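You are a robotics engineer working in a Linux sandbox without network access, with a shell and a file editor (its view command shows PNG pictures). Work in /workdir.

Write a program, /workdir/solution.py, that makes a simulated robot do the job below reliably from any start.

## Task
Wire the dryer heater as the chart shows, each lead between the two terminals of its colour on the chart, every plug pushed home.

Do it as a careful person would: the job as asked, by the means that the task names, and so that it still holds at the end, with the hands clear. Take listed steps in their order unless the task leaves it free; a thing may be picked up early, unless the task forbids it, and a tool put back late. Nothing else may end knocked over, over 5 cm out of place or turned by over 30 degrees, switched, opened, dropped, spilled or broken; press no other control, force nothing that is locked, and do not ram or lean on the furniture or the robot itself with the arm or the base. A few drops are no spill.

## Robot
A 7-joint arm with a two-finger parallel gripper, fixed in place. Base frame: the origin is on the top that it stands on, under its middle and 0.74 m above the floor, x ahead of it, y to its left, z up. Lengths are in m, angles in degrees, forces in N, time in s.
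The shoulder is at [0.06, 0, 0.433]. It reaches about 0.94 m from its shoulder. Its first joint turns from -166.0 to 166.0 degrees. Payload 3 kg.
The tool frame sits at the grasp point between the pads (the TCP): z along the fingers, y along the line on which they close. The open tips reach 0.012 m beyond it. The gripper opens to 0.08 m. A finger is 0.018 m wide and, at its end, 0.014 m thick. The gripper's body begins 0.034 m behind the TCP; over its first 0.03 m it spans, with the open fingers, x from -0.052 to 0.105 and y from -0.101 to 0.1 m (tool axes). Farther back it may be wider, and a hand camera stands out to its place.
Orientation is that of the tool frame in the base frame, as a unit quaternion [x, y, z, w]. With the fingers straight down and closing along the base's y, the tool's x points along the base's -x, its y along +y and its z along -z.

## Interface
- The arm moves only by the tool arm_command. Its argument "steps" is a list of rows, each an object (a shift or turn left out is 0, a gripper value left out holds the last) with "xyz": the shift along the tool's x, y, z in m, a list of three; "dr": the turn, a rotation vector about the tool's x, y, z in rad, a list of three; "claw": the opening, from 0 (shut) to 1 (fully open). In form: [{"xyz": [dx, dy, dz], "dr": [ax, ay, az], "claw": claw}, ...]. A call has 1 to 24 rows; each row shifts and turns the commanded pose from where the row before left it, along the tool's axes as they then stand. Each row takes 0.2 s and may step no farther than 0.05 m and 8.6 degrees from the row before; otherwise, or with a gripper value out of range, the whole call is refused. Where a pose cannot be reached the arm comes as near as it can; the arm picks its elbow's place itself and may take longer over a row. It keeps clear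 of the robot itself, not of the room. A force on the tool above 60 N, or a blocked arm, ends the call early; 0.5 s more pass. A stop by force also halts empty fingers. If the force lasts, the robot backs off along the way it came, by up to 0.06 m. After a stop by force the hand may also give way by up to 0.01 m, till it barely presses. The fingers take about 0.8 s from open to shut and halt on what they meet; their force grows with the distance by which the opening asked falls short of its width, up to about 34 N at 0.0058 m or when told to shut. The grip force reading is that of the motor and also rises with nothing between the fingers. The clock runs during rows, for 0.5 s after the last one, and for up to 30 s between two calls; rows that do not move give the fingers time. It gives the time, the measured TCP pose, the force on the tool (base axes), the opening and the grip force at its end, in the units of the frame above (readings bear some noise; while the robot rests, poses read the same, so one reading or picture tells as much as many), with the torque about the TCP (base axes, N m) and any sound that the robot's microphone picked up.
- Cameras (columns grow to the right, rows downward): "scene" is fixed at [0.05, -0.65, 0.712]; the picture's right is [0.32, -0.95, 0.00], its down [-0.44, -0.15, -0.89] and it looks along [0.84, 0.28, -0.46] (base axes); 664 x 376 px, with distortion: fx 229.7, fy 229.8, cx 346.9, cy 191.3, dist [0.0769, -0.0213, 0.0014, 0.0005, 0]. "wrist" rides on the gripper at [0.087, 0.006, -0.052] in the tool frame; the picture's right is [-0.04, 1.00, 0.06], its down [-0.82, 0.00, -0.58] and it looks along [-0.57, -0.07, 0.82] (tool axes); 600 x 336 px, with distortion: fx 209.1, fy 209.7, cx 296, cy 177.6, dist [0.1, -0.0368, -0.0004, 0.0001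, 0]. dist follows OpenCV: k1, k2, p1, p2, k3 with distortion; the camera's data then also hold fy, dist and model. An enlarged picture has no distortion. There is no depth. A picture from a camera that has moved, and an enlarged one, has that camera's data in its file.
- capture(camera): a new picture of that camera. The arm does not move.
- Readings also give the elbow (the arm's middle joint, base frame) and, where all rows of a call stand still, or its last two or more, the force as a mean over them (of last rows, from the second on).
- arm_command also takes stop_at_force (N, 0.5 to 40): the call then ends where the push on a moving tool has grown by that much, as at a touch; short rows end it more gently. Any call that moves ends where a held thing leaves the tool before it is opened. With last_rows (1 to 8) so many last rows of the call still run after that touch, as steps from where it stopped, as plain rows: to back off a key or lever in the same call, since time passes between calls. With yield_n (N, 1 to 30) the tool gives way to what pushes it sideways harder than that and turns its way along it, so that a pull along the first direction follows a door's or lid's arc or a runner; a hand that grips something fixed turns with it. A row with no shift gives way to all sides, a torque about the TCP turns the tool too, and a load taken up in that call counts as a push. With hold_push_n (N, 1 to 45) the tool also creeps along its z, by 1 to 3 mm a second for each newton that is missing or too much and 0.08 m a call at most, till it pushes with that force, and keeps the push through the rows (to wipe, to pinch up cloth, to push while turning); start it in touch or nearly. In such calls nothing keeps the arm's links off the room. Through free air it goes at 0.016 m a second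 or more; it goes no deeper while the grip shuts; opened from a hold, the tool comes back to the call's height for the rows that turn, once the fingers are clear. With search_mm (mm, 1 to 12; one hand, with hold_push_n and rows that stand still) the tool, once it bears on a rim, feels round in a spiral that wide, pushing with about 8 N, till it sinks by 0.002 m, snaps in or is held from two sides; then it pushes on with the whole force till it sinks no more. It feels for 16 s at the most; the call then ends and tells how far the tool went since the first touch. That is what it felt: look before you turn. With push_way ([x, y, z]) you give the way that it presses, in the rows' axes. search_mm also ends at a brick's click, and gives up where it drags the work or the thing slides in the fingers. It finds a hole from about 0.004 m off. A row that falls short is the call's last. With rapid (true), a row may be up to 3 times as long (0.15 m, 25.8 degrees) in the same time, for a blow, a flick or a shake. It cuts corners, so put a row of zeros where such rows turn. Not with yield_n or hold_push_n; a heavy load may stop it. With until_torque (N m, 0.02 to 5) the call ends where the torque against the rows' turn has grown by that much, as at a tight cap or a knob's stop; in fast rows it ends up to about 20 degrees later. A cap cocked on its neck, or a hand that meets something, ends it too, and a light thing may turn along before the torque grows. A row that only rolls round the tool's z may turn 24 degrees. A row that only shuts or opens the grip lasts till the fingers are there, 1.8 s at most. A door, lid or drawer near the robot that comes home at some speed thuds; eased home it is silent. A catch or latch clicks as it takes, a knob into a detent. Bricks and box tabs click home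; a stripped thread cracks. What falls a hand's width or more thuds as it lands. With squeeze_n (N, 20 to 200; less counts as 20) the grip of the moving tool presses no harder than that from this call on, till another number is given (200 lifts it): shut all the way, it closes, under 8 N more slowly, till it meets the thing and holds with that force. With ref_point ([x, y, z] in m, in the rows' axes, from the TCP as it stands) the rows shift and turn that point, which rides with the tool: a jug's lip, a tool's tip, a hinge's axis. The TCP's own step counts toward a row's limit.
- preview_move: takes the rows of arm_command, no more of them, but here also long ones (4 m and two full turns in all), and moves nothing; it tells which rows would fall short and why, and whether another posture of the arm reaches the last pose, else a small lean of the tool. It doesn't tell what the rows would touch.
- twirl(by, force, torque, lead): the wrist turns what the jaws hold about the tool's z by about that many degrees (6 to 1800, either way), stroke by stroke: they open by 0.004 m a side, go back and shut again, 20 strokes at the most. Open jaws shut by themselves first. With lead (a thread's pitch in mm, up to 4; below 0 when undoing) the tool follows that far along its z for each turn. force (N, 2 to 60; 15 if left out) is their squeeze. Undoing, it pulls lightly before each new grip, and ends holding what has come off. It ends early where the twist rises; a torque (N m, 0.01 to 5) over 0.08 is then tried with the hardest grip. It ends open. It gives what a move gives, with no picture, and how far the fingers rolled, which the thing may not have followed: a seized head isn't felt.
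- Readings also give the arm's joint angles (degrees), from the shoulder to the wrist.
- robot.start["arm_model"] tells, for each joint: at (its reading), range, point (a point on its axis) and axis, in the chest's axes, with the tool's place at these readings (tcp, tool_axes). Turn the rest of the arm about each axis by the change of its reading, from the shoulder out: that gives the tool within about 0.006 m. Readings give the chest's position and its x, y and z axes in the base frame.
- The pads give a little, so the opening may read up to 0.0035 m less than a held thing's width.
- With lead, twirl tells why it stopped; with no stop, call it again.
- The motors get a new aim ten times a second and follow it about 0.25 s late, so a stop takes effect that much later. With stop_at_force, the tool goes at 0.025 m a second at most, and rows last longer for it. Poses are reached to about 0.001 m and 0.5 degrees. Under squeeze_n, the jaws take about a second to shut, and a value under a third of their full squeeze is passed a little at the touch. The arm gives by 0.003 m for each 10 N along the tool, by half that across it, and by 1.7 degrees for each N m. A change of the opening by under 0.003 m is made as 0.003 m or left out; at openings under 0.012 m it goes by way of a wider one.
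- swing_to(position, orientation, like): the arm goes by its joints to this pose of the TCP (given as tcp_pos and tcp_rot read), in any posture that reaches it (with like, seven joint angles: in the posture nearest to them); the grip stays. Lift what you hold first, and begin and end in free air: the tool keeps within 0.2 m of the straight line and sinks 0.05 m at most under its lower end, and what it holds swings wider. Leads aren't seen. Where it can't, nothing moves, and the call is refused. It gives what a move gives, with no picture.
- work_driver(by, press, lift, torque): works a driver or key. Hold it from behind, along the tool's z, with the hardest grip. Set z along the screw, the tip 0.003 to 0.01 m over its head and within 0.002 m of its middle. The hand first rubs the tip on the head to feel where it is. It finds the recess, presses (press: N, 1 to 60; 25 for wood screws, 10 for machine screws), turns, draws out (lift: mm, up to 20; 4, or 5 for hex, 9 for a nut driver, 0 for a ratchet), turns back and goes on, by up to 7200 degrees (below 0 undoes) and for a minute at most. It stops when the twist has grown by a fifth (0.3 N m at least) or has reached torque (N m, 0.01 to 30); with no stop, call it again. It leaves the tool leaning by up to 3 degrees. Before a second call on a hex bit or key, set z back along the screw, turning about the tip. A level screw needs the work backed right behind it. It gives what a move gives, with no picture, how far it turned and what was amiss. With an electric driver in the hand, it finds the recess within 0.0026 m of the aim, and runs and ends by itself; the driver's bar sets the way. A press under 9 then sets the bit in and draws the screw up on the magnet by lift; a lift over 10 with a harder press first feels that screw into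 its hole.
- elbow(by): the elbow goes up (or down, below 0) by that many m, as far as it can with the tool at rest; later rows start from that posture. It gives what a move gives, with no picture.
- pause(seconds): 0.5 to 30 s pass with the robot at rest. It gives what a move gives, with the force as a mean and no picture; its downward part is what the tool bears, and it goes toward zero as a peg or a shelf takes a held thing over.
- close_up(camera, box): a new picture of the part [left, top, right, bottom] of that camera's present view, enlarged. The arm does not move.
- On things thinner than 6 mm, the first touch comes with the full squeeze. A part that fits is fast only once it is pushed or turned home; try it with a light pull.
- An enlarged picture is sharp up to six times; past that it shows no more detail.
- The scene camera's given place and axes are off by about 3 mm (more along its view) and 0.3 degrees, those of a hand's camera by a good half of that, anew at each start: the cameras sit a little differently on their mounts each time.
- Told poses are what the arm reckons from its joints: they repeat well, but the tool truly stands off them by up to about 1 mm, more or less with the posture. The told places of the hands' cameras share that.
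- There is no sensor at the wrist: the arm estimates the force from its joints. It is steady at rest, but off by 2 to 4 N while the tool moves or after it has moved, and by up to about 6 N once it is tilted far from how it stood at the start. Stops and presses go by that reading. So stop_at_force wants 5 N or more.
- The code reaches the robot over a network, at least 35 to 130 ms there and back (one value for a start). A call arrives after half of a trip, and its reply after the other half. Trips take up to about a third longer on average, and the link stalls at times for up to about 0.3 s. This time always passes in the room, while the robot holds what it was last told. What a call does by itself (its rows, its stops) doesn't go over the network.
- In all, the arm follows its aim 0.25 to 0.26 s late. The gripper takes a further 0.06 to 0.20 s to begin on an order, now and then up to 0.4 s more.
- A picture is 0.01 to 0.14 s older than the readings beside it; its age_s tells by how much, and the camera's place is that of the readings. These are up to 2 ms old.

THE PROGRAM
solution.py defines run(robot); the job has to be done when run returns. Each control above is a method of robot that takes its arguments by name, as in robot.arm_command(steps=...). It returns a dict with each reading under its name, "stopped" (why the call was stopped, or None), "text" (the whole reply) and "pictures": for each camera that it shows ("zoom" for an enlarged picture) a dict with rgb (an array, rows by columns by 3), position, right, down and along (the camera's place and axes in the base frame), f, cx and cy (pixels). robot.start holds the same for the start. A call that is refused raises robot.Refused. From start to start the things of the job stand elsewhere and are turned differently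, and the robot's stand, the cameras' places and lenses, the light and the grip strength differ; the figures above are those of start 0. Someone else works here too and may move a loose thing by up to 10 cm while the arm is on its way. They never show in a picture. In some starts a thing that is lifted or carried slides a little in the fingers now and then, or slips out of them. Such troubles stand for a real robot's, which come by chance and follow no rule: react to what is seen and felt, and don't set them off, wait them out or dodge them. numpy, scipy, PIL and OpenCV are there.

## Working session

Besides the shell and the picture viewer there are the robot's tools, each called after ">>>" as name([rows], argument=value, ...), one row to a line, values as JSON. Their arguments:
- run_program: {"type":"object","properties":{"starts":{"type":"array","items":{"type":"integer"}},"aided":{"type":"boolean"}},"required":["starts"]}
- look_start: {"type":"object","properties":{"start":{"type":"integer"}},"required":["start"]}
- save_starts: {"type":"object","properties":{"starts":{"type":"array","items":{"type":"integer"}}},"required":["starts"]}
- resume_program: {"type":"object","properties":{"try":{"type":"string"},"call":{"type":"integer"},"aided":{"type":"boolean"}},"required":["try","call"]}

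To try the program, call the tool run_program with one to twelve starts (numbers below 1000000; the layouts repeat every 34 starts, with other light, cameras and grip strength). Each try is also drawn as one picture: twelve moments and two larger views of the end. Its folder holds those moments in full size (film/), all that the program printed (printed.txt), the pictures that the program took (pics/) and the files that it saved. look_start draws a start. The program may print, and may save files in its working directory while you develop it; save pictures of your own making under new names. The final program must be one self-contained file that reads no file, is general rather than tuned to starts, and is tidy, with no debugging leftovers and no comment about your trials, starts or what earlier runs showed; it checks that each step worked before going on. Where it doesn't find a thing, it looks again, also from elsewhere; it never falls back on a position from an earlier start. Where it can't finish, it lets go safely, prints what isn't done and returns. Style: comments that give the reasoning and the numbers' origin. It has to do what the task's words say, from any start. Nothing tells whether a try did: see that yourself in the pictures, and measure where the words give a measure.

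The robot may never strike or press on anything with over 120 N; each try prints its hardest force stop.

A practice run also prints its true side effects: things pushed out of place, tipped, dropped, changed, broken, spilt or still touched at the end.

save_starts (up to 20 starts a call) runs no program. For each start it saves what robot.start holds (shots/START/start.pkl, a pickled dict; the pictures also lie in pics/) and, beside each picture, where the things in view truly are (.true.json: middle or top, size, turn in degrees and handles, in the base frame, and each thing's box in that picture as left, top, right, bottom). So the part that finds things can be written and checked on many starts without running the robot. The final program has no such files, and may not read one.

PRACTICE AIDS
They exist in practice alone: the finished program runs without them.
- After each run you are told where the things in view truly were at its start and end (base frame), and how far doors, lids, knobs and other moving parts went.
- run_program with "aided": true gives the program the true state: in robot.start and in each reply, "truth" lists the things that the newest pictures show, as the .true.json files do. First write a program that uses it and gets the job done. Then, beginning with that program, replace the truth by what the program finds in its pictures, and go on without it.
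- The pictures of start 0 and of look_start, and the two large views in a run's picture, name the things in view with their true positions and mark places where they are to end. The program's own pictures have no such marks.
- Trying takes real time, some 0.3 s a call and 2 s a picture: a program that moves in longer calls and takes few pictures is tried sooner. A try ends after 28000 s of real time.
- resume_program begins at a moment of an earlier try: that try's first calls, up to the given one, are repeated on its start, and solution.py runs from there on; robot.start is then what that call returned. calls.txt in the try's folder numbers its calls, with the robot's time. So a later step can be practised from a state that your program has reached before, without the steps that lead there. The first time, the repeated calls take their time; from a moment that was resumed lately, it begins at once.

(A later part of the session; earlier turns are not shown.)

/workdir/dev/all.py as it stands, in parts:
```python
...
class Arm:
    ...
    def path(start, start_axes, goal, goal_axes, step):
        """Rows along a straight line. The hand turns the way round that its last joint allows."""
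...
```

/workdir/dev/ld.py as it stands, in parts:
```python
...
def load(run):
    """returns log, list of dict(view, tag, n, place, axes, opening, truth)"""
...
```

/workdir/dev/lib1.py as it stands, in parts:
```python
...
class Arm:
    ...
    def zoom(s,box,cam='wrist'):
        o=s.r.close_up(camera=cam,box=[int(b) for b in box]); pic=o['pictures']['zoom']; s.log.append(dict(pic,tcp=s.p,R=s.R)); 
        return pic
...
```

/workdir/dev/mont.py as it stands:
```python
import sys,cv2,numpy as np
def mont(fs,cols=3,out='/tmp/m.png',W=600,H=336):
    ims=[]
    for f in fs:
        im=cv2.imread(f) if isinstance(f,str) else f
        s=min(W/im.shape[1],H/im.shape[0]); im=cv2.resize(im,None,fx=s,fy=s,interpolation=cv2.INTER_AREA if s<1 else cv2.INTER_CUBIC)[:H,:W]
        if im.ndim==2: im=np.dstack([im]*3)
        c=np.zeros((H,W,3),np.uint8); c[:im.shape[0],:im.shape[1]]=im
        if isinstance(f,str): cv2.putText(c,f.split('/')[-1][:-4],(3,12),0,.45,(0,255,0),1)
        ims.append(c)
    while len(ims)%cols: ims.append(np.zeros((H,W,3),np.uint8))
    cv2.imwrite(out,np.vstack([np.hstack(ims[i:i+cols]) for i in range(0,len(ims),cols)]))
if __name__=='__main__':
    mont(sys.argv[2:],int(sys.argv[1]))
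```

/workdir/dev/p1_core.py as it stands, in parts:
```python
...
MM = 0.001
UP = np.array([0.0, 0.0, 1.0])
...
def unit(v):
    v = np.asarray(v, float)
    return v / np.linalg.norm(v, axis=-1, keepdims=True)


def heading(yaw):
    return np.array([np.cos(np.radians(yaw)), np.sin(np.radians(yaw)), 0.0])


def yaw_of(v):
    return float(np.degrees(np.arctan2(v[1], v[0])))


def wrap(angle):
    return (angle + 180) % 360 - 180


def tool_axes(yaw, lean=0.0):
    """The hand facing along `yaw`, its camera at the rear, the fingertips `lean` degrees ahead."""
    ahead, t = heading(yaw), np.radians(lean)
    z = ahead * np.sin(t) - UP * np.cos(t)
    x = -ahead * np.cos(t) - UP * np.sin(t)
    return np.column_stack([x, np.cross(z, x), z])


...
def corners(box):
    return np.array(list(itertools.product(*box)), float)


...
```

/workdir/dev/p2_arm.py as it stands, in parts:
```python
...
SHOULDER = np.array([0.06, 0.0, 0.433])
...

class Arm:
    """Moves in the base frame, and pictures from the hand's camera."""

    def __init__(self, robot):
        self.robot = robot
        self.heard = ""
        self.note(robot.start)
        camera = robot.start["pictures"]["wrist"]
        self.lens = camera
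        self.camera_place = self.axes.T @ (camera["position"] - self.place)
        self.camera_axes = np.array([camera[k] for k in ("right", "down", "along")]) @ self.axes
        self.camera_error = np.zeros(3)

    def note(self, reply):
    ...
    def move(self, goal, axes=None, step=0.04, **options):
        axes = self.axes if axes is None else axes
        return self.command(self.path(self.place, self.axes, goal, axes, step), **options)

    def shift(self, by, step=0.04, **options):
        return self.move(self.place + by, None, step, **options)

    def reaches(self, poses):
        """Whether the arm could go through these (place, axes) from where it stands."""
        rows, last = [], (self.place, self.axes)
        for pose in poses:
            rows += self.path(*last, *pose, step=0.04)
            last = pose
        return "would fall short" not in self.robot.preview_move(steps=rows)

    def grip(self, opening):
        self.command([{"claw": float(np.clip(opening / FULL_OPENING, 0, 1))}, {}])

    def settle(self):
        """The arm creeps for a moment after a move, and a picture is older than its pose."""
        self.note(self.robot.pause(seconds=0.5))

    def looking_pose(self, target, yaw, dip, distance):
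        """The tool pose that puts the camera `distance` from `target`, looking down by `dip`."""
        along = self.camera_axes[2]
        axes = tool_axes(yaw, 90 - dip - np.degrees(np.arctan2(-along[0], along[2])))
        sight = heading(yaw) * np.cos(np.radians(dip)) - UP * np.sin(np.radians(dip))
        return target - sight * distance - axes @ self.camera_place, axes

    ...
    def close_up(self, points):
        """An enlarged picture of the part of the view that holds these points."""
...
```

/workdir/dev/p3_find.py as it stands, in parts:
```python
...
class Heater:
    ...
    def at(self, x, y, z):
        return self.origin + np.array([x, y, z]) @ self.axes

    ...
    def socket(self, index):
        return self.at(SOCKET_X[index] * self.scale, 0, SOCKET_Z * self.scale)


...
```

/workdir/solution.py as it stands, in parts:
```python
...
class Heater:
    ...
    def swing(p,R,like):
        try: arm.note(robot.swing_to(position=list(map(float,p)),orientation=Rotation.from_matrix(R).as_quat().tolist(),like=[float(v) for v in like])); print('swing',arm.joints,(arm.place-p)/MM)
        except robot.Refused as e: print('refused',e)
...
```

View /tmp/m.png

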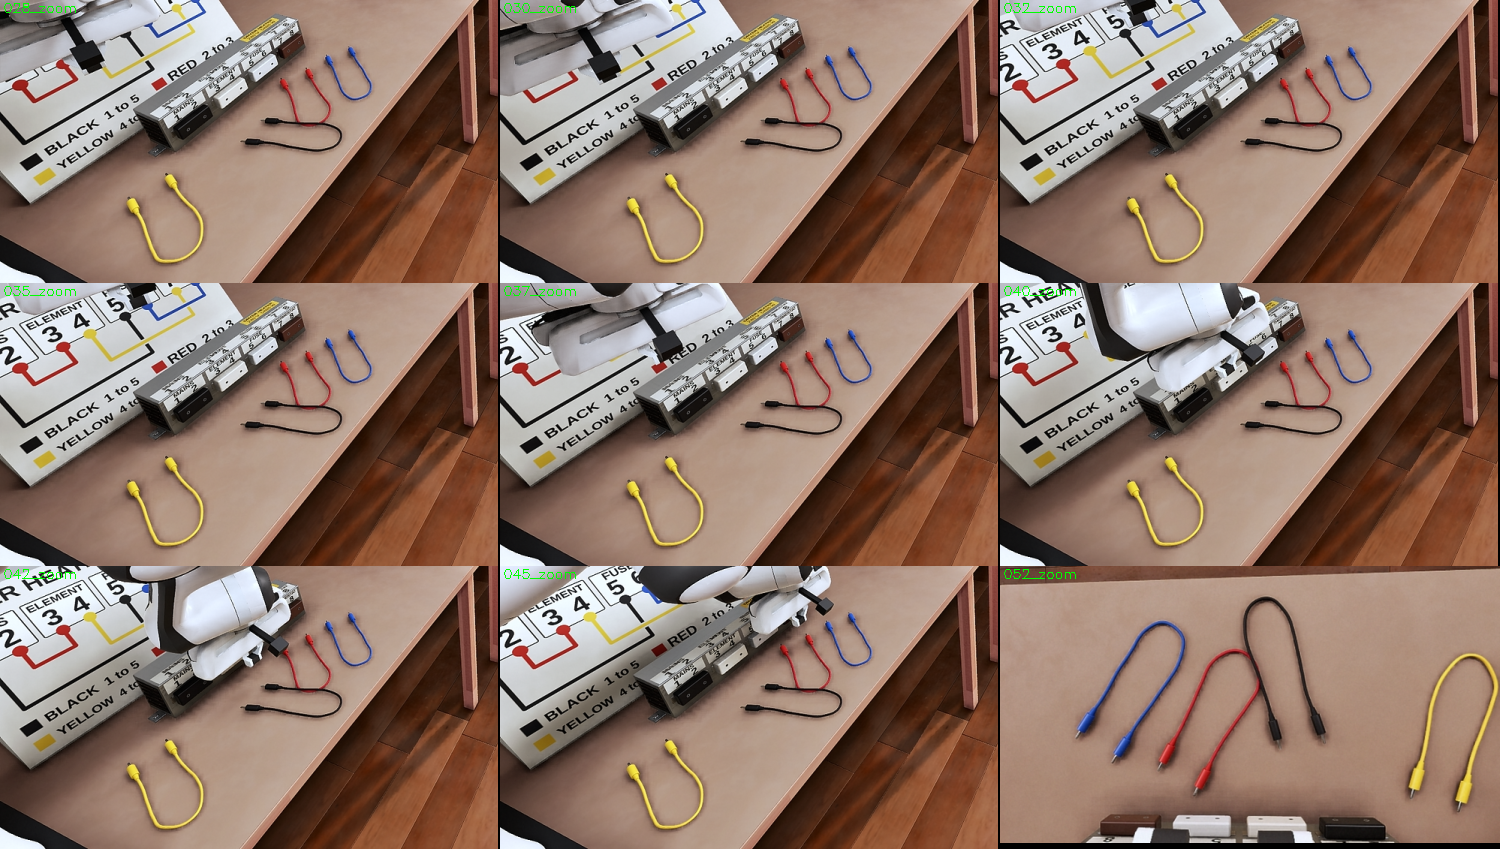

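```bash
cd /workdir; python3 - <<'E'
s=open('dev/p2_arm.py').read()
s=s.replace('''class Arm:
''','''class Kinematics:
    """The arm's joints, to choose a posture: left to itself the arm winds up against its stops."""

    def __init__(self, start):
        model, chest = start["arm_model"], np.array(start["chest position"])
        self.at, self.range = np.array(model["at"]), np.array(model["range"]).T
        self.points = np.array(model["point"] + [model["tcp"]]) + chest
        self.hinges = unit(model["axis"])
        self.tool = Rotation.from_quat(start["tcp_rot"]).as_matrix()

    def forward(self, joints):
        """For many postures: the places of the joints and the TCP, the joint axes, the tool axes."""
        turn = np.tile(np.eye(3), (len(joints), 1, 1))
        places, hinges = [turn @ self.points[0]], []
        for k, angle in enumerate(np.radians(joints - self.at).T):
            hinges.append(turn @ self.hinges[k])
            turn = turn @ Rotation.from_rotvec(angle[:, None] * self.hinges[k]).as_matrix()
            places.append(places[-1] + turn @ (self.points[k + 1] - self.points[k]))
        return np.stack(places, 1), np.stack(hinges, 1), turn @ self.tool

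    def solve(self, joints, place, axes):
        """From each posture the nearest one with this tool pose, and its cost (inf: none)."""
        low, high = self.range
        for _ in range(30):
            joints = np.clip(joints, low + 2, high - 2)
            places, hinges, tool = self.forward(joints)
            # A radian counts as 0.3 m.
            twist = Rotation.from_matrix(axes @ tool.transpose(0, 2, 1)).as_rotvec()
            error = np.hstack([place - places[:, 7], 0.3 * twist])
            rates = np.dstack([np.cross(hinges, places[:, 7:] - places[:, :7]), 0.3 * hinges])
            damped = rates.transpose(0, 2, 1) @ rates + 2e-4 * np.eye(6)
            step = np.degrees(rates @ np.linalg.solve(damped, error[..., None]))[..., 0]
            joints = joints + step / np.maximum(np.abs(step).max(1, keepdims=True) / 25, 1)
        margin = np.minimum(joints - low, high - joints)
        elbow, wrist = places[:, 3], places[:, 5]
        # The robot refuses a wrist within about 0.2 m of its column; a high elbow clears the chart.
        cost = ((np.maximum(25 - margin, 0) ** 2).sum(1) / 100 + (joints[:, 2] / 70) ** 2
                + (joints[:, 4] / 120) ** 2 + (np.maximum(0.55 - elbow[:, 2], 0) / 0.08) ** 2
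                + (np.maximum(0.28 - np.hypot(*(wrist - SHOULDER)[:, :2].T), 0) / 0.025) ** 2)
        return joints, np.where(np.linalg.norm(error, axis=1) < MM, cost, np.inf)

    def posture(self, poses):
        """The posture at the first pose from which the others are best reached, and its cost."""
        place, axes = poses[0]
        arm = yaw_of(place - SHOULDER)
        twist = yaw_of(axes[:, 1]) - 90 - arm
        joints = np.array([[arm - swivel, 35, swivel, 130, roll, 20, wrap(45 - twist - roll) - 45]
                           for swivel in (-30, 0, 30) for roll in range(-150, 151, 30)], float)
        first, cost = self.solve(joints, place, axes)
        joints = first
        for pose in poses[1:]:
            joints, here = self.solve(joints, *pose)
            cost = np.maximum(cost, here)
        return first[cost.argmin()], cost.min()


class Arm:
''')
s=s.replace("        self.heard = \"\"\n","        self.heard = \"\"\n        self.kinematics = Kinematics(robot.start)\n")
s=s.replace("    def reaches(self",'''    def swing(self, place, axes, joints):
        """Goes by the joints to this pose and posture; False if the robot finds no way."""
        try:
            self.note(self.robot.swing_to(
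                position=place.tolist(), like=joints.tolist(),
                orientation=Rotation.from_matrix(axes).as_quat().tolist()))
        except self.robot.Refused:
            return False
        return not self.stopped

    def reaches(self''')
open('dev/p2_arm.py','w').write(s)
E
cat > dev/x2.py <<'E'
def run(robot):
    arm=Arm(robot); h=Heater([.5296,.0958,0],87.1,1.003)
    def shot(c='yellow'):
        o=robot.close_up(camera='scene',box=[60,216,340,376])
        print([(t['centre'],t['yaw'],t['tilt']) for t in o['truth'] if t['name']==c+' plug'])
    P=np.array([.264,.086,.0055])-heading(71)*.003;R=tool_axes(71,0);az=yaw_of(P-SHOULDER);rel=71-az
    G=np.array([.45,-.02,.25]);arm.move(G,R)
    q,c=arm.kinematics.posture([(G,R),(P+UP*.12,R),(P,R),(P+UP*.1,R),(h.socket(3),tool_axes(87))]);print(q,c,arm.swing(G,R,q),arm.joints)
    for yaw,lean in [(180,0),(180,12),(0,0),(0,-30),(90,0),(135,0),(135,12)]:
      out=[]
      for y in (-.08,0,.08):
        s=''
        for x in np.arange(.17,.32,.02):
            Q=np.array([x,y,.011]);A=tool_axes(yaw,lean)
            t=robot.preview_move(steps=[{'xyz':(R.T@(Q-arm.place)).tolist(),'dr':Rotation.from_matrix(arm.axes.T@A).as_rotvec().tolist()}])['text']
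            s+='o' if 'every' in t else 'a' if 'another' in t else '-'
        out.append(s)
      print(yaw,lean,*out)
    arm.grip(.022);arm.move(P+UP*.12,R);arm.move(P+UP*.02,R);arm.move(P,R,step=.003,stop_at_force=6);print(arm.place,arm.joints)
    arm.shift(UP*.0005);arm.grip(0);print(arm.opening)
    arm.shift(UP*.08);shot()
    arm.move(np.array([.33,0,.2]),R,step=.02);shot()
    arm.move(np.array([.4,0,.36]),R,step=.02);shot();arm.note(robot.pause(seconds=3));shot()
    arm.move(np.array([.38,0,.26]),R,step=.01);shot()
    arm.move(np.array([.45,0.04,.12]),tool_axes(87),step=.01);shot()
    arm.move(h.socket(3)-h.inward*.04+UP*.007,step=.01);shot()
    arm.move(h.socket(6)-h.inward*.04+UP*.007,step=.01);shot()
    arm.move(h.socket(6)-h.inward*.08-UP*.02,step=.01);arm.grip(.02);arm.shift(UP*.1)
    arm.move(*arm.looking_pose(h.at(0,-.11,0),h.yaw,90,.42)); arm.settle()
    arm.close_up(h.origin+corners([(-.3,.3),(-.28,.02),(0,)])@h.axes)
E
cat dev/p1_core.py dev/p2_arm.py dev/p3_find.py dev/x2.py dev/rec.py > solution.py
```

```text
(no output)
```

>>> run_program(starts=[0], aided=true)

```text
start 0: the program ran to its end; ended at 61 s after 200 calls; force stops 0; side effects: none; picture: runs/013_start0/film.png
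truly, at the start (base frame, m): yellow lead middle [0.259, -0.015, 0.002]; yellow plug middle [0.264, 0.086, 0.005], turned -19.0 degrees; yellow plug middle [0.317, 0.068, 0.005], turned -19.0 degrees; black lead middle [0.474, -0.097, 0.004]; black plug middle [0.427, -0.003, 0.005], turned 16.0 degrees; black plug middle [0.48, 0.0, 0.006], turned 13.0 degrees; red lead middle [0.543, -0.042, 0.002]; red plug middle [0.573, 0.055, 0.005], turned -30.0 degrees; red plug middle [0.619, 0.024, 0.005], turned -33.0 degrees; blue lead middle [0.637, -0.085, 0.002]; blue plug middle [0.673, 0.01, 0.005], turned -36.0 degrees; blue plug middle [0.718, -0.023, 0.005], turned -36.0 degrees
truly, at the end (base frame, m): yellow lead middle [0.259, -0.015, 0.002]; yellow plug middle [0.264, 0.086, 0.005], turned -19.0 degrees; yellow plug middle [0.317, 0.068, 0.005], turned -19.0 degrees; black lead middle [0.474, -0.097, 0.004]; black plug middle [0.427, -0.003, 0.005], turned 16.0 degrees; black plug middle [0.48, 0.0, 0.006], turned 13.0 degrees; red lead middle [0.543, -0.044, 0.002]; red plug middle [0.573, 0.055, 0.005], turned -30.0 degrees; red plug middle [0.617, 0.021, 0.005], turned -32.0 degrees; blue lead middle [0.637, -0.085, 0.002]; blue plug middle [0.673, 0.01, 0.005], turned -36.0 degrees; blue plug middle [0.718, -0.023, 0.005], turned -36.0 degrees; wiring chart middle [0.435, 0.327, 0.135], turned -7.0 degrees
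[  32.2158   22.3275  -42.4366  124.8905 -156.907   -40.5397   83.0846] inf True [ 77.8 -70.8 -87.  151.  -78.1  74.7 -23.2]
180 0 --aooooo --aaoooo --aooooo
180 12 -aoooooo -aaooooo -aoooooo
0 0 -----ooo -----ooo -----ooo
0 -30 --oooooo ---ooooo --oooooo
90 0 ----oooo -----ooo ----oooo
135 0 ---ooooo ---ooooo ---ooooo
135 12 --oooooo ---ooooo ---ooooo
[0.3407 0.0407 0.1752] [ 73.4  -6.8 -77.9 173.6 -39.5  10.1 -36.2]
0.0
[([0.264, 0.086, 0.005], -19.0, 90), ([0.317, 0.068, 0.005], -19.0, 90)]
[([0.264, 0.086, 0.005], -19.0, 90), ([0.317, 0.068, 0.005], -19.0, 90)]
[([0.264, 0.086, 0.005], -19.0, 90), ([0.317, 0.068, 0.005], -19.0, 90)]
[([0.264, 0.086, 0.005], -19.0, 90), ([0.317, 0.068, 0.005], -19.0, 90)]
[([0.264, 0.086, 0.005], -19.0, 90), ([0.317, 0.068, 0.005], -19.0, 90)]
[([0.264, 0.086, 0.005], -19.0, 90), ([0.317, 0.068, 0.005], -19.0, 90)]
[([0.264, 0.086, 0.005], -19.0, 90), ([0.317, 0.068, 0.005], -19.0, 90)]
[([0.264, 0.086, 0.005], -19.0, 90), ([0.317, 0.068, 0.005], -19.0, 90)]
real 45 cpu 1
```

```bash
cd /workdir/runs/013_start0/; grep -v "preview\|close_up" dbg.txt | cut -c1-190; cd pics; python3 -c "
import sys,glob;sys.path.insert(0,'/workdir/dev')
from mont import mont
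mont(sorted(glob.glob('*zoom.png')),3,W=500,H=283)"
```

```text
   #1 arm_c 9 2.3 [0.4493, -0.0201, 0.2501] [0.9, 0.2, 1.7] 0.0799 [65, -18, -74, 156, -34, 33, -49]  
   #2 swing 0 4.6 [0.4497, -0.0202, 0.2496] [-0.6, 0.7, 0.2] 0.0799 [77, -70, -87, 151, -78, 74, -23]  
   #171 arm_c 2 13.1 [0.4497, -0.0201, 0.2497] [-0.7, 0.5, 0.2] 0.0221 [77, -70, -87, 151, -78, 74, -23]  
   #172 arm_c 7 15.9 [0.3419, 0.0399, 0.1787] [1.0, -0.7, 1.6] 0.0221 [70, -8, -75, 173, -42, 11, -34]  
   #173 arm_c 5 16.7 [0.3419, 0.0398, 0.1787] [0.9, -0.8, 1.7] 0.0221 [70, -8, -75, 173, -42, 12, -34]  
   #174 arm_c 24 22.0 [0.3407, 0.0407, 0.1752] [1.3, -0.3, 1.0] 0.0221 [73, -6, -77, 173, -39, 10, -36]  
   #175 arm_c 24 27.4 [0.3407, 0.0407, 0.1752] [1.2, -0.3, 0.9] 0.0221 [73, -6, -77, 173, -39, 10, -36]  
   #176 arm_c 18 31.5 [0.3407, 0.0407, 0.1752] [1.2, -0.3, 0.9] 0.0221 [73, -6, -77, 173, -39, 10, -36]  
   #177 arm_c 1 32.3 [0.3405, 0.0407, 0.1762] [1.6, -0.3, 0.5] 0.0221 [72, -7, -77, 173, -40, 10, -35]  
   #178 arm_c 2 33.4 [0.3405, 0.0407, 0.1762] [1.5, -0.5, 0.5] 0.0 [72, -7, -77, 173, -40, 10, -35]  
   #179 arm_c 2 34.6 [0.3409, 0.0408, 0.2567] [1.1, -0.6, 1.4] 0.0 [48, -38, -54, 173, -48, 42, -30]  
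   #181 arm_c 4 35.6 [0.336, 0.0255, 0.2348] [0.9, 0.2, 1.8] 0.0 [50, -36, -63, 173, -56, 39, -29]  
   #183 arm_c 8 37.8 [0.4004, 0.0006, 0.3605] [0.4, -0.7, -0.5] 0.0 [51, -49, -51, 158, -41, 64, -38]  
   #187 arm_c 11 44.2 [0.3802, 0.0004, 0.2606] [1.3, 0.2, 1.7] 0.0 [53, -37, -65, 166, -52, 45, -35]  
   #189 arm_c 17 48.2 [0.4491, 0.0398, 0.1189] [0.6, -1.1, 2.1] 0.0 [125, -34, -133, 147, -72, 25, -29]  
   #191 arm_c 10 50.8 [0.5045, 0.0564, 0.0484] [-0.5, -0.9, 1.8] 0.0 [134, -51, -139, 131, -81, 31, -24]  
   #193 arm_c 13 54.0 [0.6341, 0.0513, 0.0491] [-0.1, -0.6, 1.9] 0.0 [138, -62, -135, 108, -69, 41, -40]  
   #195 arm_c 5 55.6 [0.6341, 0.012, 0.0253] [2.0, 3.2, 7.0] 0.0 [136, -64, -138, 107, -70, 39, -43]  
   #196 arm_c 2 57.3 [0.6342, 0.0118, 0.0254] [0.6, 0.2, 1.3] 0.0201 [136, -64, -138, 107, -70, 39, -43]  
   #197 arm_c 3 58.5 [0.6324, 0.0108, 0.1224] [0.3, 0.1, -0.2] 0.0201 [129, -53, -129, 115, -62, 44, -47]  
   #198 arm_c 6 60.2 [0.5321, 0.0268, 0.3267] [0.2, -0.7, 1.8] 0.0201 [120, -8, -104, 132, -45, 67, -44]  
```

View /tmp/m.png

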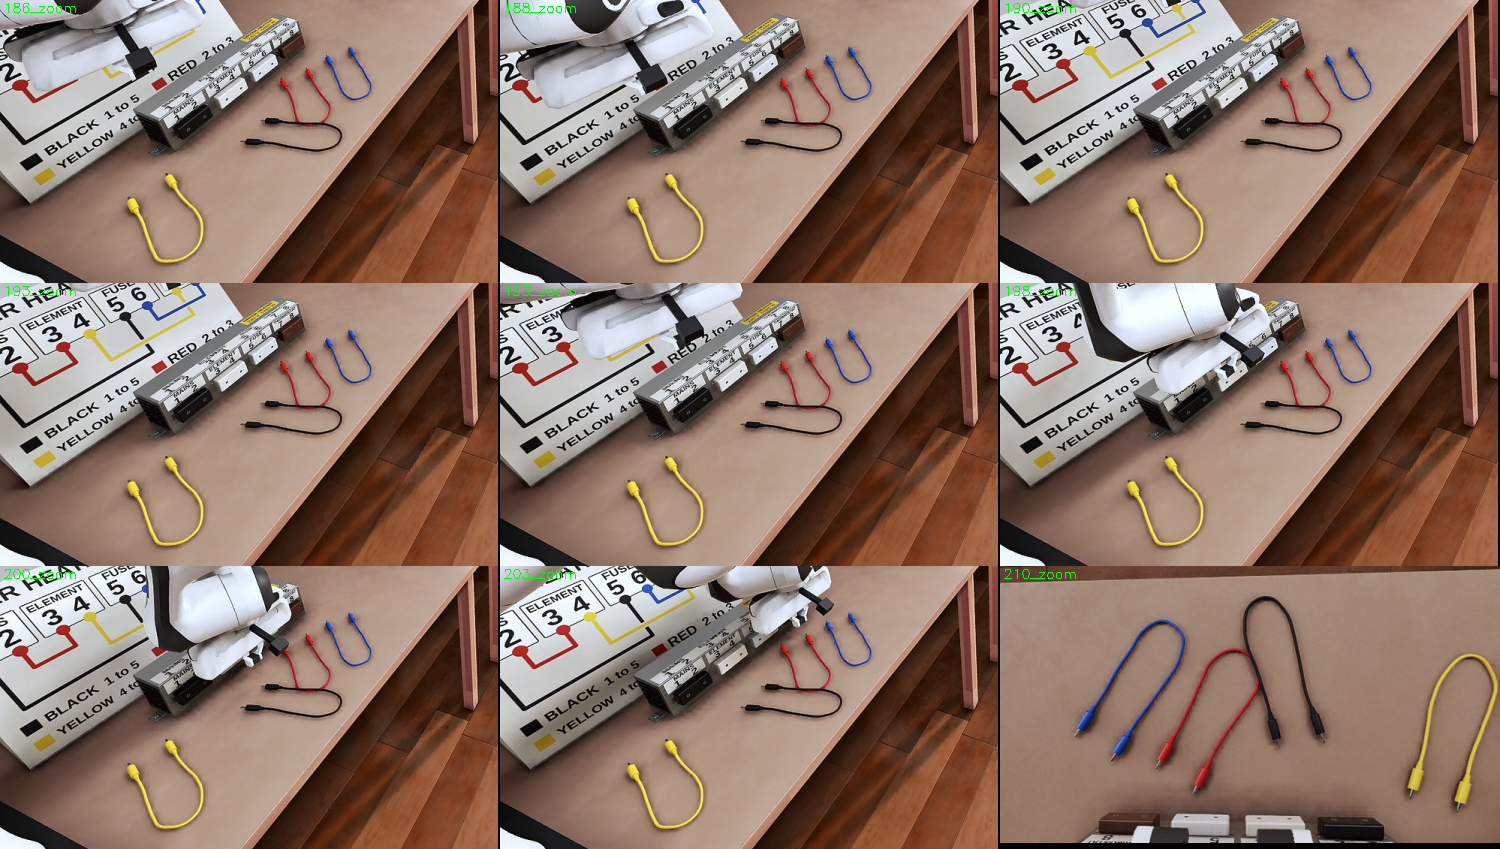

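```bash
cd /workdir; cat > /tmp/a.py <<'E'
exec(open('/workdir/dev/ld.py').read())
L,V=load('013_start0');K=Kinematics(L[0]['reply'])
np.set_printoptions(precision=2)
for e in L:
    if e.get('n') in (172,): print({k:v for k,v in e['reply'].items() if k not in L[0]['reply']})
    if e.get('n') in (2,172,193,198): 
        p=K.forward(np.array([e['reply']['joint angles']]))[0][0];print((p[7]-e['reply']['tcp_pos'])/MM,p[5],np.linalg.norm(p[5]-SHOULDER))
for P,yaw,lean in [((.264,.086,.011),71,0),((.264,.086,.08),71,0),((.21,-.08,.011),180,10),((.21,-.08,.08),180,10)]:
    P=np.array(P);arm=yaw_of(P-SHOULDER);twist=yaw-arm;print(P)
    J=np.array([[arm - swivel, 35, swivel, 130, roll, 20, wrap(45 - twist - roll) - 45] for swivel in (0,) for roll in range(-150, 151, 30)], float)
    t=time.time();q,c=K.solve(J,P,tool_axes(yaw,lean));pl=K.forward(q)[0]
    for a,b,p in zip(q,c,pl):
        if b<99: print(a.round().astype(int),round(b,1),p[3],p[5])
print(time.time()-t)
E
python3 /tmp/a.py
```

```text
[ 0.05  0.01 -0.01] [ 0.39 -0.08  0.46] 0.34144149494054216
{'out of reach, approached as far as the arm can': "row 5 (row 5: the arm would meet the robot's body; short by 0.034 m and 0.0 degrees)", "joints allow a turn about the tool's z of": [150.0, 0.0]}
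[-0.43  0.1  -0.19] [ 0.27 -0.01  0.39] 0.2165572243597817
[ 0.15  0.33 -0.01] [ 0.57 -0.01  0.26] 0.5445054304974132
[-0.13 -0.23 -0.06] [0.47 0.1  0.53] 0.4369370107105933
[0.26 0.09 0.01]
[  11   43    4  146 -162    9  105] 8.2 [0.33 0.06 0.61] [0.35 0.08 0.22]
[   0   43    8  147 -150   12   86] 2.9 [0.34 0.01 0.61] [0.34 0.05 0.22]
[  -7   43   12  149 -145   14   76] 1.8 [ 0.34 -0.02  0.61] [0.34 0.04 0.22]
[ -11   44   14  149 -142   16   72] 1.6 [ 0.34 -0.03  0.61] [0.33 0.03 0.22]
[  57   44  -14  149  142   16 -168] 1.6 [0.23 0.22 0.61] [0.27 0.17 0.22]
[  53   44  -12  149  145   14 -172] 1.8 [0.24 0.21 0.61] [0.28 0.17 0.22]
[  46   43   -8  147  150   12 -182] 2.9 [0.26 0.19 0.61] [0.3  0.17 0.22]
[  35   43   -4  146  162    9 -201] 9.9 [0.29 0.15 0.61] [0.32 0.15 0.22]
[0.26 0.09 0.08]
[  14   28    1  152 -158    1  101] 5.8 [0.28 0.05 0.67] [0.35 0.07 0.29]
[   4   28    4  155 -144    3   81] 2.0 [0.28 0.02 0.67] [0.34 0.04 0.29]
[  -1   28    7  156 -138    5   72] 1.9 [0.28 0.01 0.67] [0.33 0.03 0.29]
[  -5   28    9  157 -135    6   68] 2.1 [ 0.28 -0.    0.68] [0.33 0.03 0.29]
[  51   28  -10  157  135    6 -164] 2.1 [0.21 0.16 0.67] [0.27 0.17 0.29]
[  47   28   -7  156  138    5 -169] 1.9 [0.22 0.15 0.67] [0.28 0.17 0.29]
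[  42   28   -4  155  144    3 -177] 2.0 [0.23 0.14 0.67] [0.29 0.17 0.29]
[  32   28   -1  152  158    1 -197] 7.1 [0.25 0.12 0.67] [0.32 0.16 0.29]
[ 0.21 -0.08  0.01]
[ -31   44   -4  149 -148    6  -66] 2.4 [ 0.3  -0.15  0.6 ] [ 0.28 -0.16  0.21]
[ -41   44    0  151 -137   10  -82] 2.1 [ 0.27 -0.18  0.61] [ 0.26 -0.17  0.21]
[ -45   43    3  152 -134   12  -88] 2.5 [ 0.26 -0.19  0.61] [ 0.25 -0.17  0.21]
[ -45   43    3  152 -134   12  -88] 2.5 [ 0.26 -0.19  0.61] [ 0.25 -0.17  0.21]
[ -16   49   -6  170   -2  -29 -198] 54.1 [ 0.34 -0.09  0.58] [ 0.16 -0.05  0.23]
[  3  46  -7 150 141   8  36] 2.3 [0.34 0.01 0.59] [ 0.32 -0.03  0.2 ]
[ -1  46  -6 149 147   6  28] 2.4 [ 0.34 -0.01  0.59] [ 0.32 -0.04  0.2 ]
[ -9  46  -4 147 162   3   5] 7.1 [ 0.34 -0.05  0.59] [ 0.33 -0.07  0.2 ]
[ 0.21 -0.08  0.08]
[ -21   30  -15  157 -142   -3  -72] 2.4 [ 0.27 -0.1   0.67] [ 0.27 -0.16  0.28]
[ -35   27   -9  163 -120    3 -102] 5.9 [ 0.23 -0.13  0.68] [ 0.23 -0.17  0.29]
[ -42   26   -3  164 -116    6 -108] 7.5 [ 0.21 -0.15  0.68] [ 0.22 -0.16  0.29]
[ -34   27   -9  162 -121    3 -101] 5.7 [ 0.23 -0.13  0.68] [ 0.23 -0.17  0.29]
[  3  29  -4 162 123   2  56] 6.0 [0.29 0.   0.67] [ 0.29 -0.01  0.28]
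[ -8  31   1 157 140  -3  32] 2.6 [ 0.29 -0.03  0.66] [ 0.32 -0.03  0.27]
[-13  32  -2 154 161  -4   4] 7.0 [ 0.29 -0.06  0.66] [ 0.33 -0.07  0.27]
0.00732874870300293
```

```bash
cd /workdir; python3 - <<'E'
s=open('dev/x2.py').read()
a=s.index("    q,c=arm.kin");b=s.index("    arm.grip(.022)")
s=s[:a]+"""    q,c=arm.kinematics.posture([(P+UP*.15,R),(P,R)]);print(q,c,arm.swing(P+UP*.15,R,q),arm.joints)
    print(arm.reaches([(P,R),(P+UP*.06,R),(h.socket(3)-h.inward*.04,tool_axes(87))]))
"""+s[b:]
open('dev/x2.py','w').write(s)
E
cat dev/p1_core.py dev/p2_arm.py dev/p3_find.py dev/x2.py dev/rec.py > solution.py
```

```text
(no output)
```

>>> run_program(starts=[0], aided=true)

```text
start 0: the program ran to its end; ended at 36 s after 31 calls; force stops 0; side effects: none; picture: runs/014_start0/film.png
truly, at the start (base frame, m): yellow lead middle [0.259, -0.015, 0.002]; yellow plug middle [0.264, 0.086, 0.005], turned -19.0 degrees; yellow plug middle [0.317, 0.068, 0.005], turned -19.0 degrees; black lead middle [0.474, -0.097, 0.004]; black plug middle [0.427, -0.003, 0.005], turned 16.0 degrees; black plug middle [0.48, 0.0, 0.006], turned 13.0 degrees; red lead middle [0.543, -0.042, 0.002]; red plug middle [0.573, 0.055, 0.005], turned -30.0 degrees; red plug middle [0.619, 0.024, 0.005], turned -33.0 degrees; blue lead middle [0.637, -0.085, 0.002]; blue plug middle [0.673, 0.01, 0.005], turned -36.0 degrees; blue plug middle [0.718, -0.023, 0.005], turned -36.0 degrees
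truly, at the end (base frame, m): yellow lead middle [0.497, -0.049, 0.008]; yellow plug middle [0.545, 0.062, 0.005], turned 173.0 degrees; yellow plug middle [0.389, 0.009, 0.005], turned -132.0 degrees; black lead middle [0.474, -0.097, 0.004]; black plug middle [0.43, -0.004, 0.005], turned 13.0 degrees; black plug middle [0.48, 0.0, 0.006], turned 13.0 degrees; red lead middle [0.543, -0.042, 0.002]; red plug middle [0.573, 0.055, 0.005], turned -31.0 degrees; red plug middle [0.619, 0.024, 0.005], turned -33.0 degrees; blue lead middle [0.637, -0.085, 0.002]; blue plug middle [0.673, 0.01, 0.005], turned -36.0 degrees; blue plug middle [0.718, -0.023, 0.005], turned -36.0 degrees; wiring chart middle [0.435, 0.327, 0.135], turned -7.0 degrees
[  43.2694   13.0868  -33.1719  159.6106 -142.6878  -11.7074   83.0907] 3.037736663159947 True [  47.4   13.1  -38.8  160.9 -136.9  -11.6   75.9]
True
[0.2633 0.0833 0.0117] [  -5.4   43.2   10.7  148.5 -147.6   13.1   79.5]
0.0099
[([0.265, 0.086, 0.086], -18.0, 90), ([0.32, 0.067, 0.005], -22.0, 90)]
[([0.332, 0.002, 0.193], -19.0, 90), ([0.331, 0.041, 0.009], -84.0, 71)]
[([0.355, 0.002, 0.246], -19.0, 91), ([0.343, 0.006, 0.016], -116.0, 49)]
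[([0.355, 0.003, 0.246], -19.0, 91), ([0.345, 0.0, 0.016], -115.0, 48)]
[([0.364, 0.003, 0.249], -19.0, 91), ([0.347, -0.002, 0.016], -116.0, 46)]
[([0.453, 0.043, 0.114], -3.0, 90), ([0.373, 0.003, 0.006], 53.0, 84)]
[([0.505, 0.06, 0.044], -3.0, 90), ([0.374, 0.002, 0.006], 59.0, 85)]
[([0.561, 0.057, 0.044], -3.0, 90), ([0.382, 0.004, 0.006], -106.0, 87)]
real 38 cpu 1
```

```bash
cd /workdir/runs/014_start0/; grep -v "preview\|close_up" dbg.txt | cut -c1-190 | tail -12; cd pics; python3 -c "
import sys,glob;sys.path.insert(0,'/workdir/dev')
from mont import mont
mont(sorted(glob.glob('*zoom.png')),3,W=500,H=283)"
```

```text
   #9 arm_c 2 13.7 [0.2632, 0.0834, 0.0118] [1.6, -0.7, 1.6] 0.0099 [-4, 43, 10, 148, -146, 13, 79]  
   #10 arm_c 3 14.9 [0.263, 0.0837, 0.0931] [0.0, -0.7, 0.7] 0.0099 [3, 24, 3, 157, -138, 2, 74]  
   #12 arm_c 8 17.0 [0.3305, -0.0011, 0.1988] [0.7, -0.8, 0.4] 0.0099 [38, 13, -45, 148, -155, -24, 80]  
   #14 arm_c 9 18.4 [0.3534, -0.0005, 0.2521] [0.0, -2.1, 1.1] 0.0099 [58, 9, -64, 144, -163, -33, 89]  
   #18 arm_c 3 23.0 [0.3623, -0.0001, 0.2557] [-0.2, -0.8, 1.6] 0.0099 [59, 9, -64, 142, -163, -33, 90]  
   #20 arm_c 17 27.0 [0.4515, 0.0395, 0.1195] [-0.3, 0.8, 0.9] 0.0099 [29, 38, -32, 125, -134, -28, 54]  
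   #22 arm_c 9 29.4 [0.5026, 0.0571, 0.0487] [1.1, -0.4, 0.9] 0.0099 [26, 53, -29, 109, -128, -30, 54]  
   #24 arm_c 14 31.4 [0.5589, 0.0542, 0.0491] [1.2, 0.2, 0.7] 0.0099 [12, 57, -10, 90, -164, -32, 86]  
   #26 arm_c 9 32.4 [0.5652, 0.0492, 0.045] [1.2, 0.1, 1.1] 0.0099 [11, 58, -10, 89, -163, -32, 86]  
   #27 arm_c 2 33.5 [0.5659, 0.0496, 0.0453] [0.9, -0.3, 1.7] 0.0198 [11, 58, -10, 89, -163, -32, 86]  
   #28 arm_c 3 34.3 [0.5647, 0.0496, 0.0677] [0.1, 0.0, 0.8] 0.0198 [12, 54, -10, 92, -163, -32, 85]  
   #29 arm_c 7 35.0 [0.5609, 0.0481, 0.0789] [0.5, 0.8, 1.7] 0.0198 [14, 52, -12, 94, -163, -32, 86]  
```

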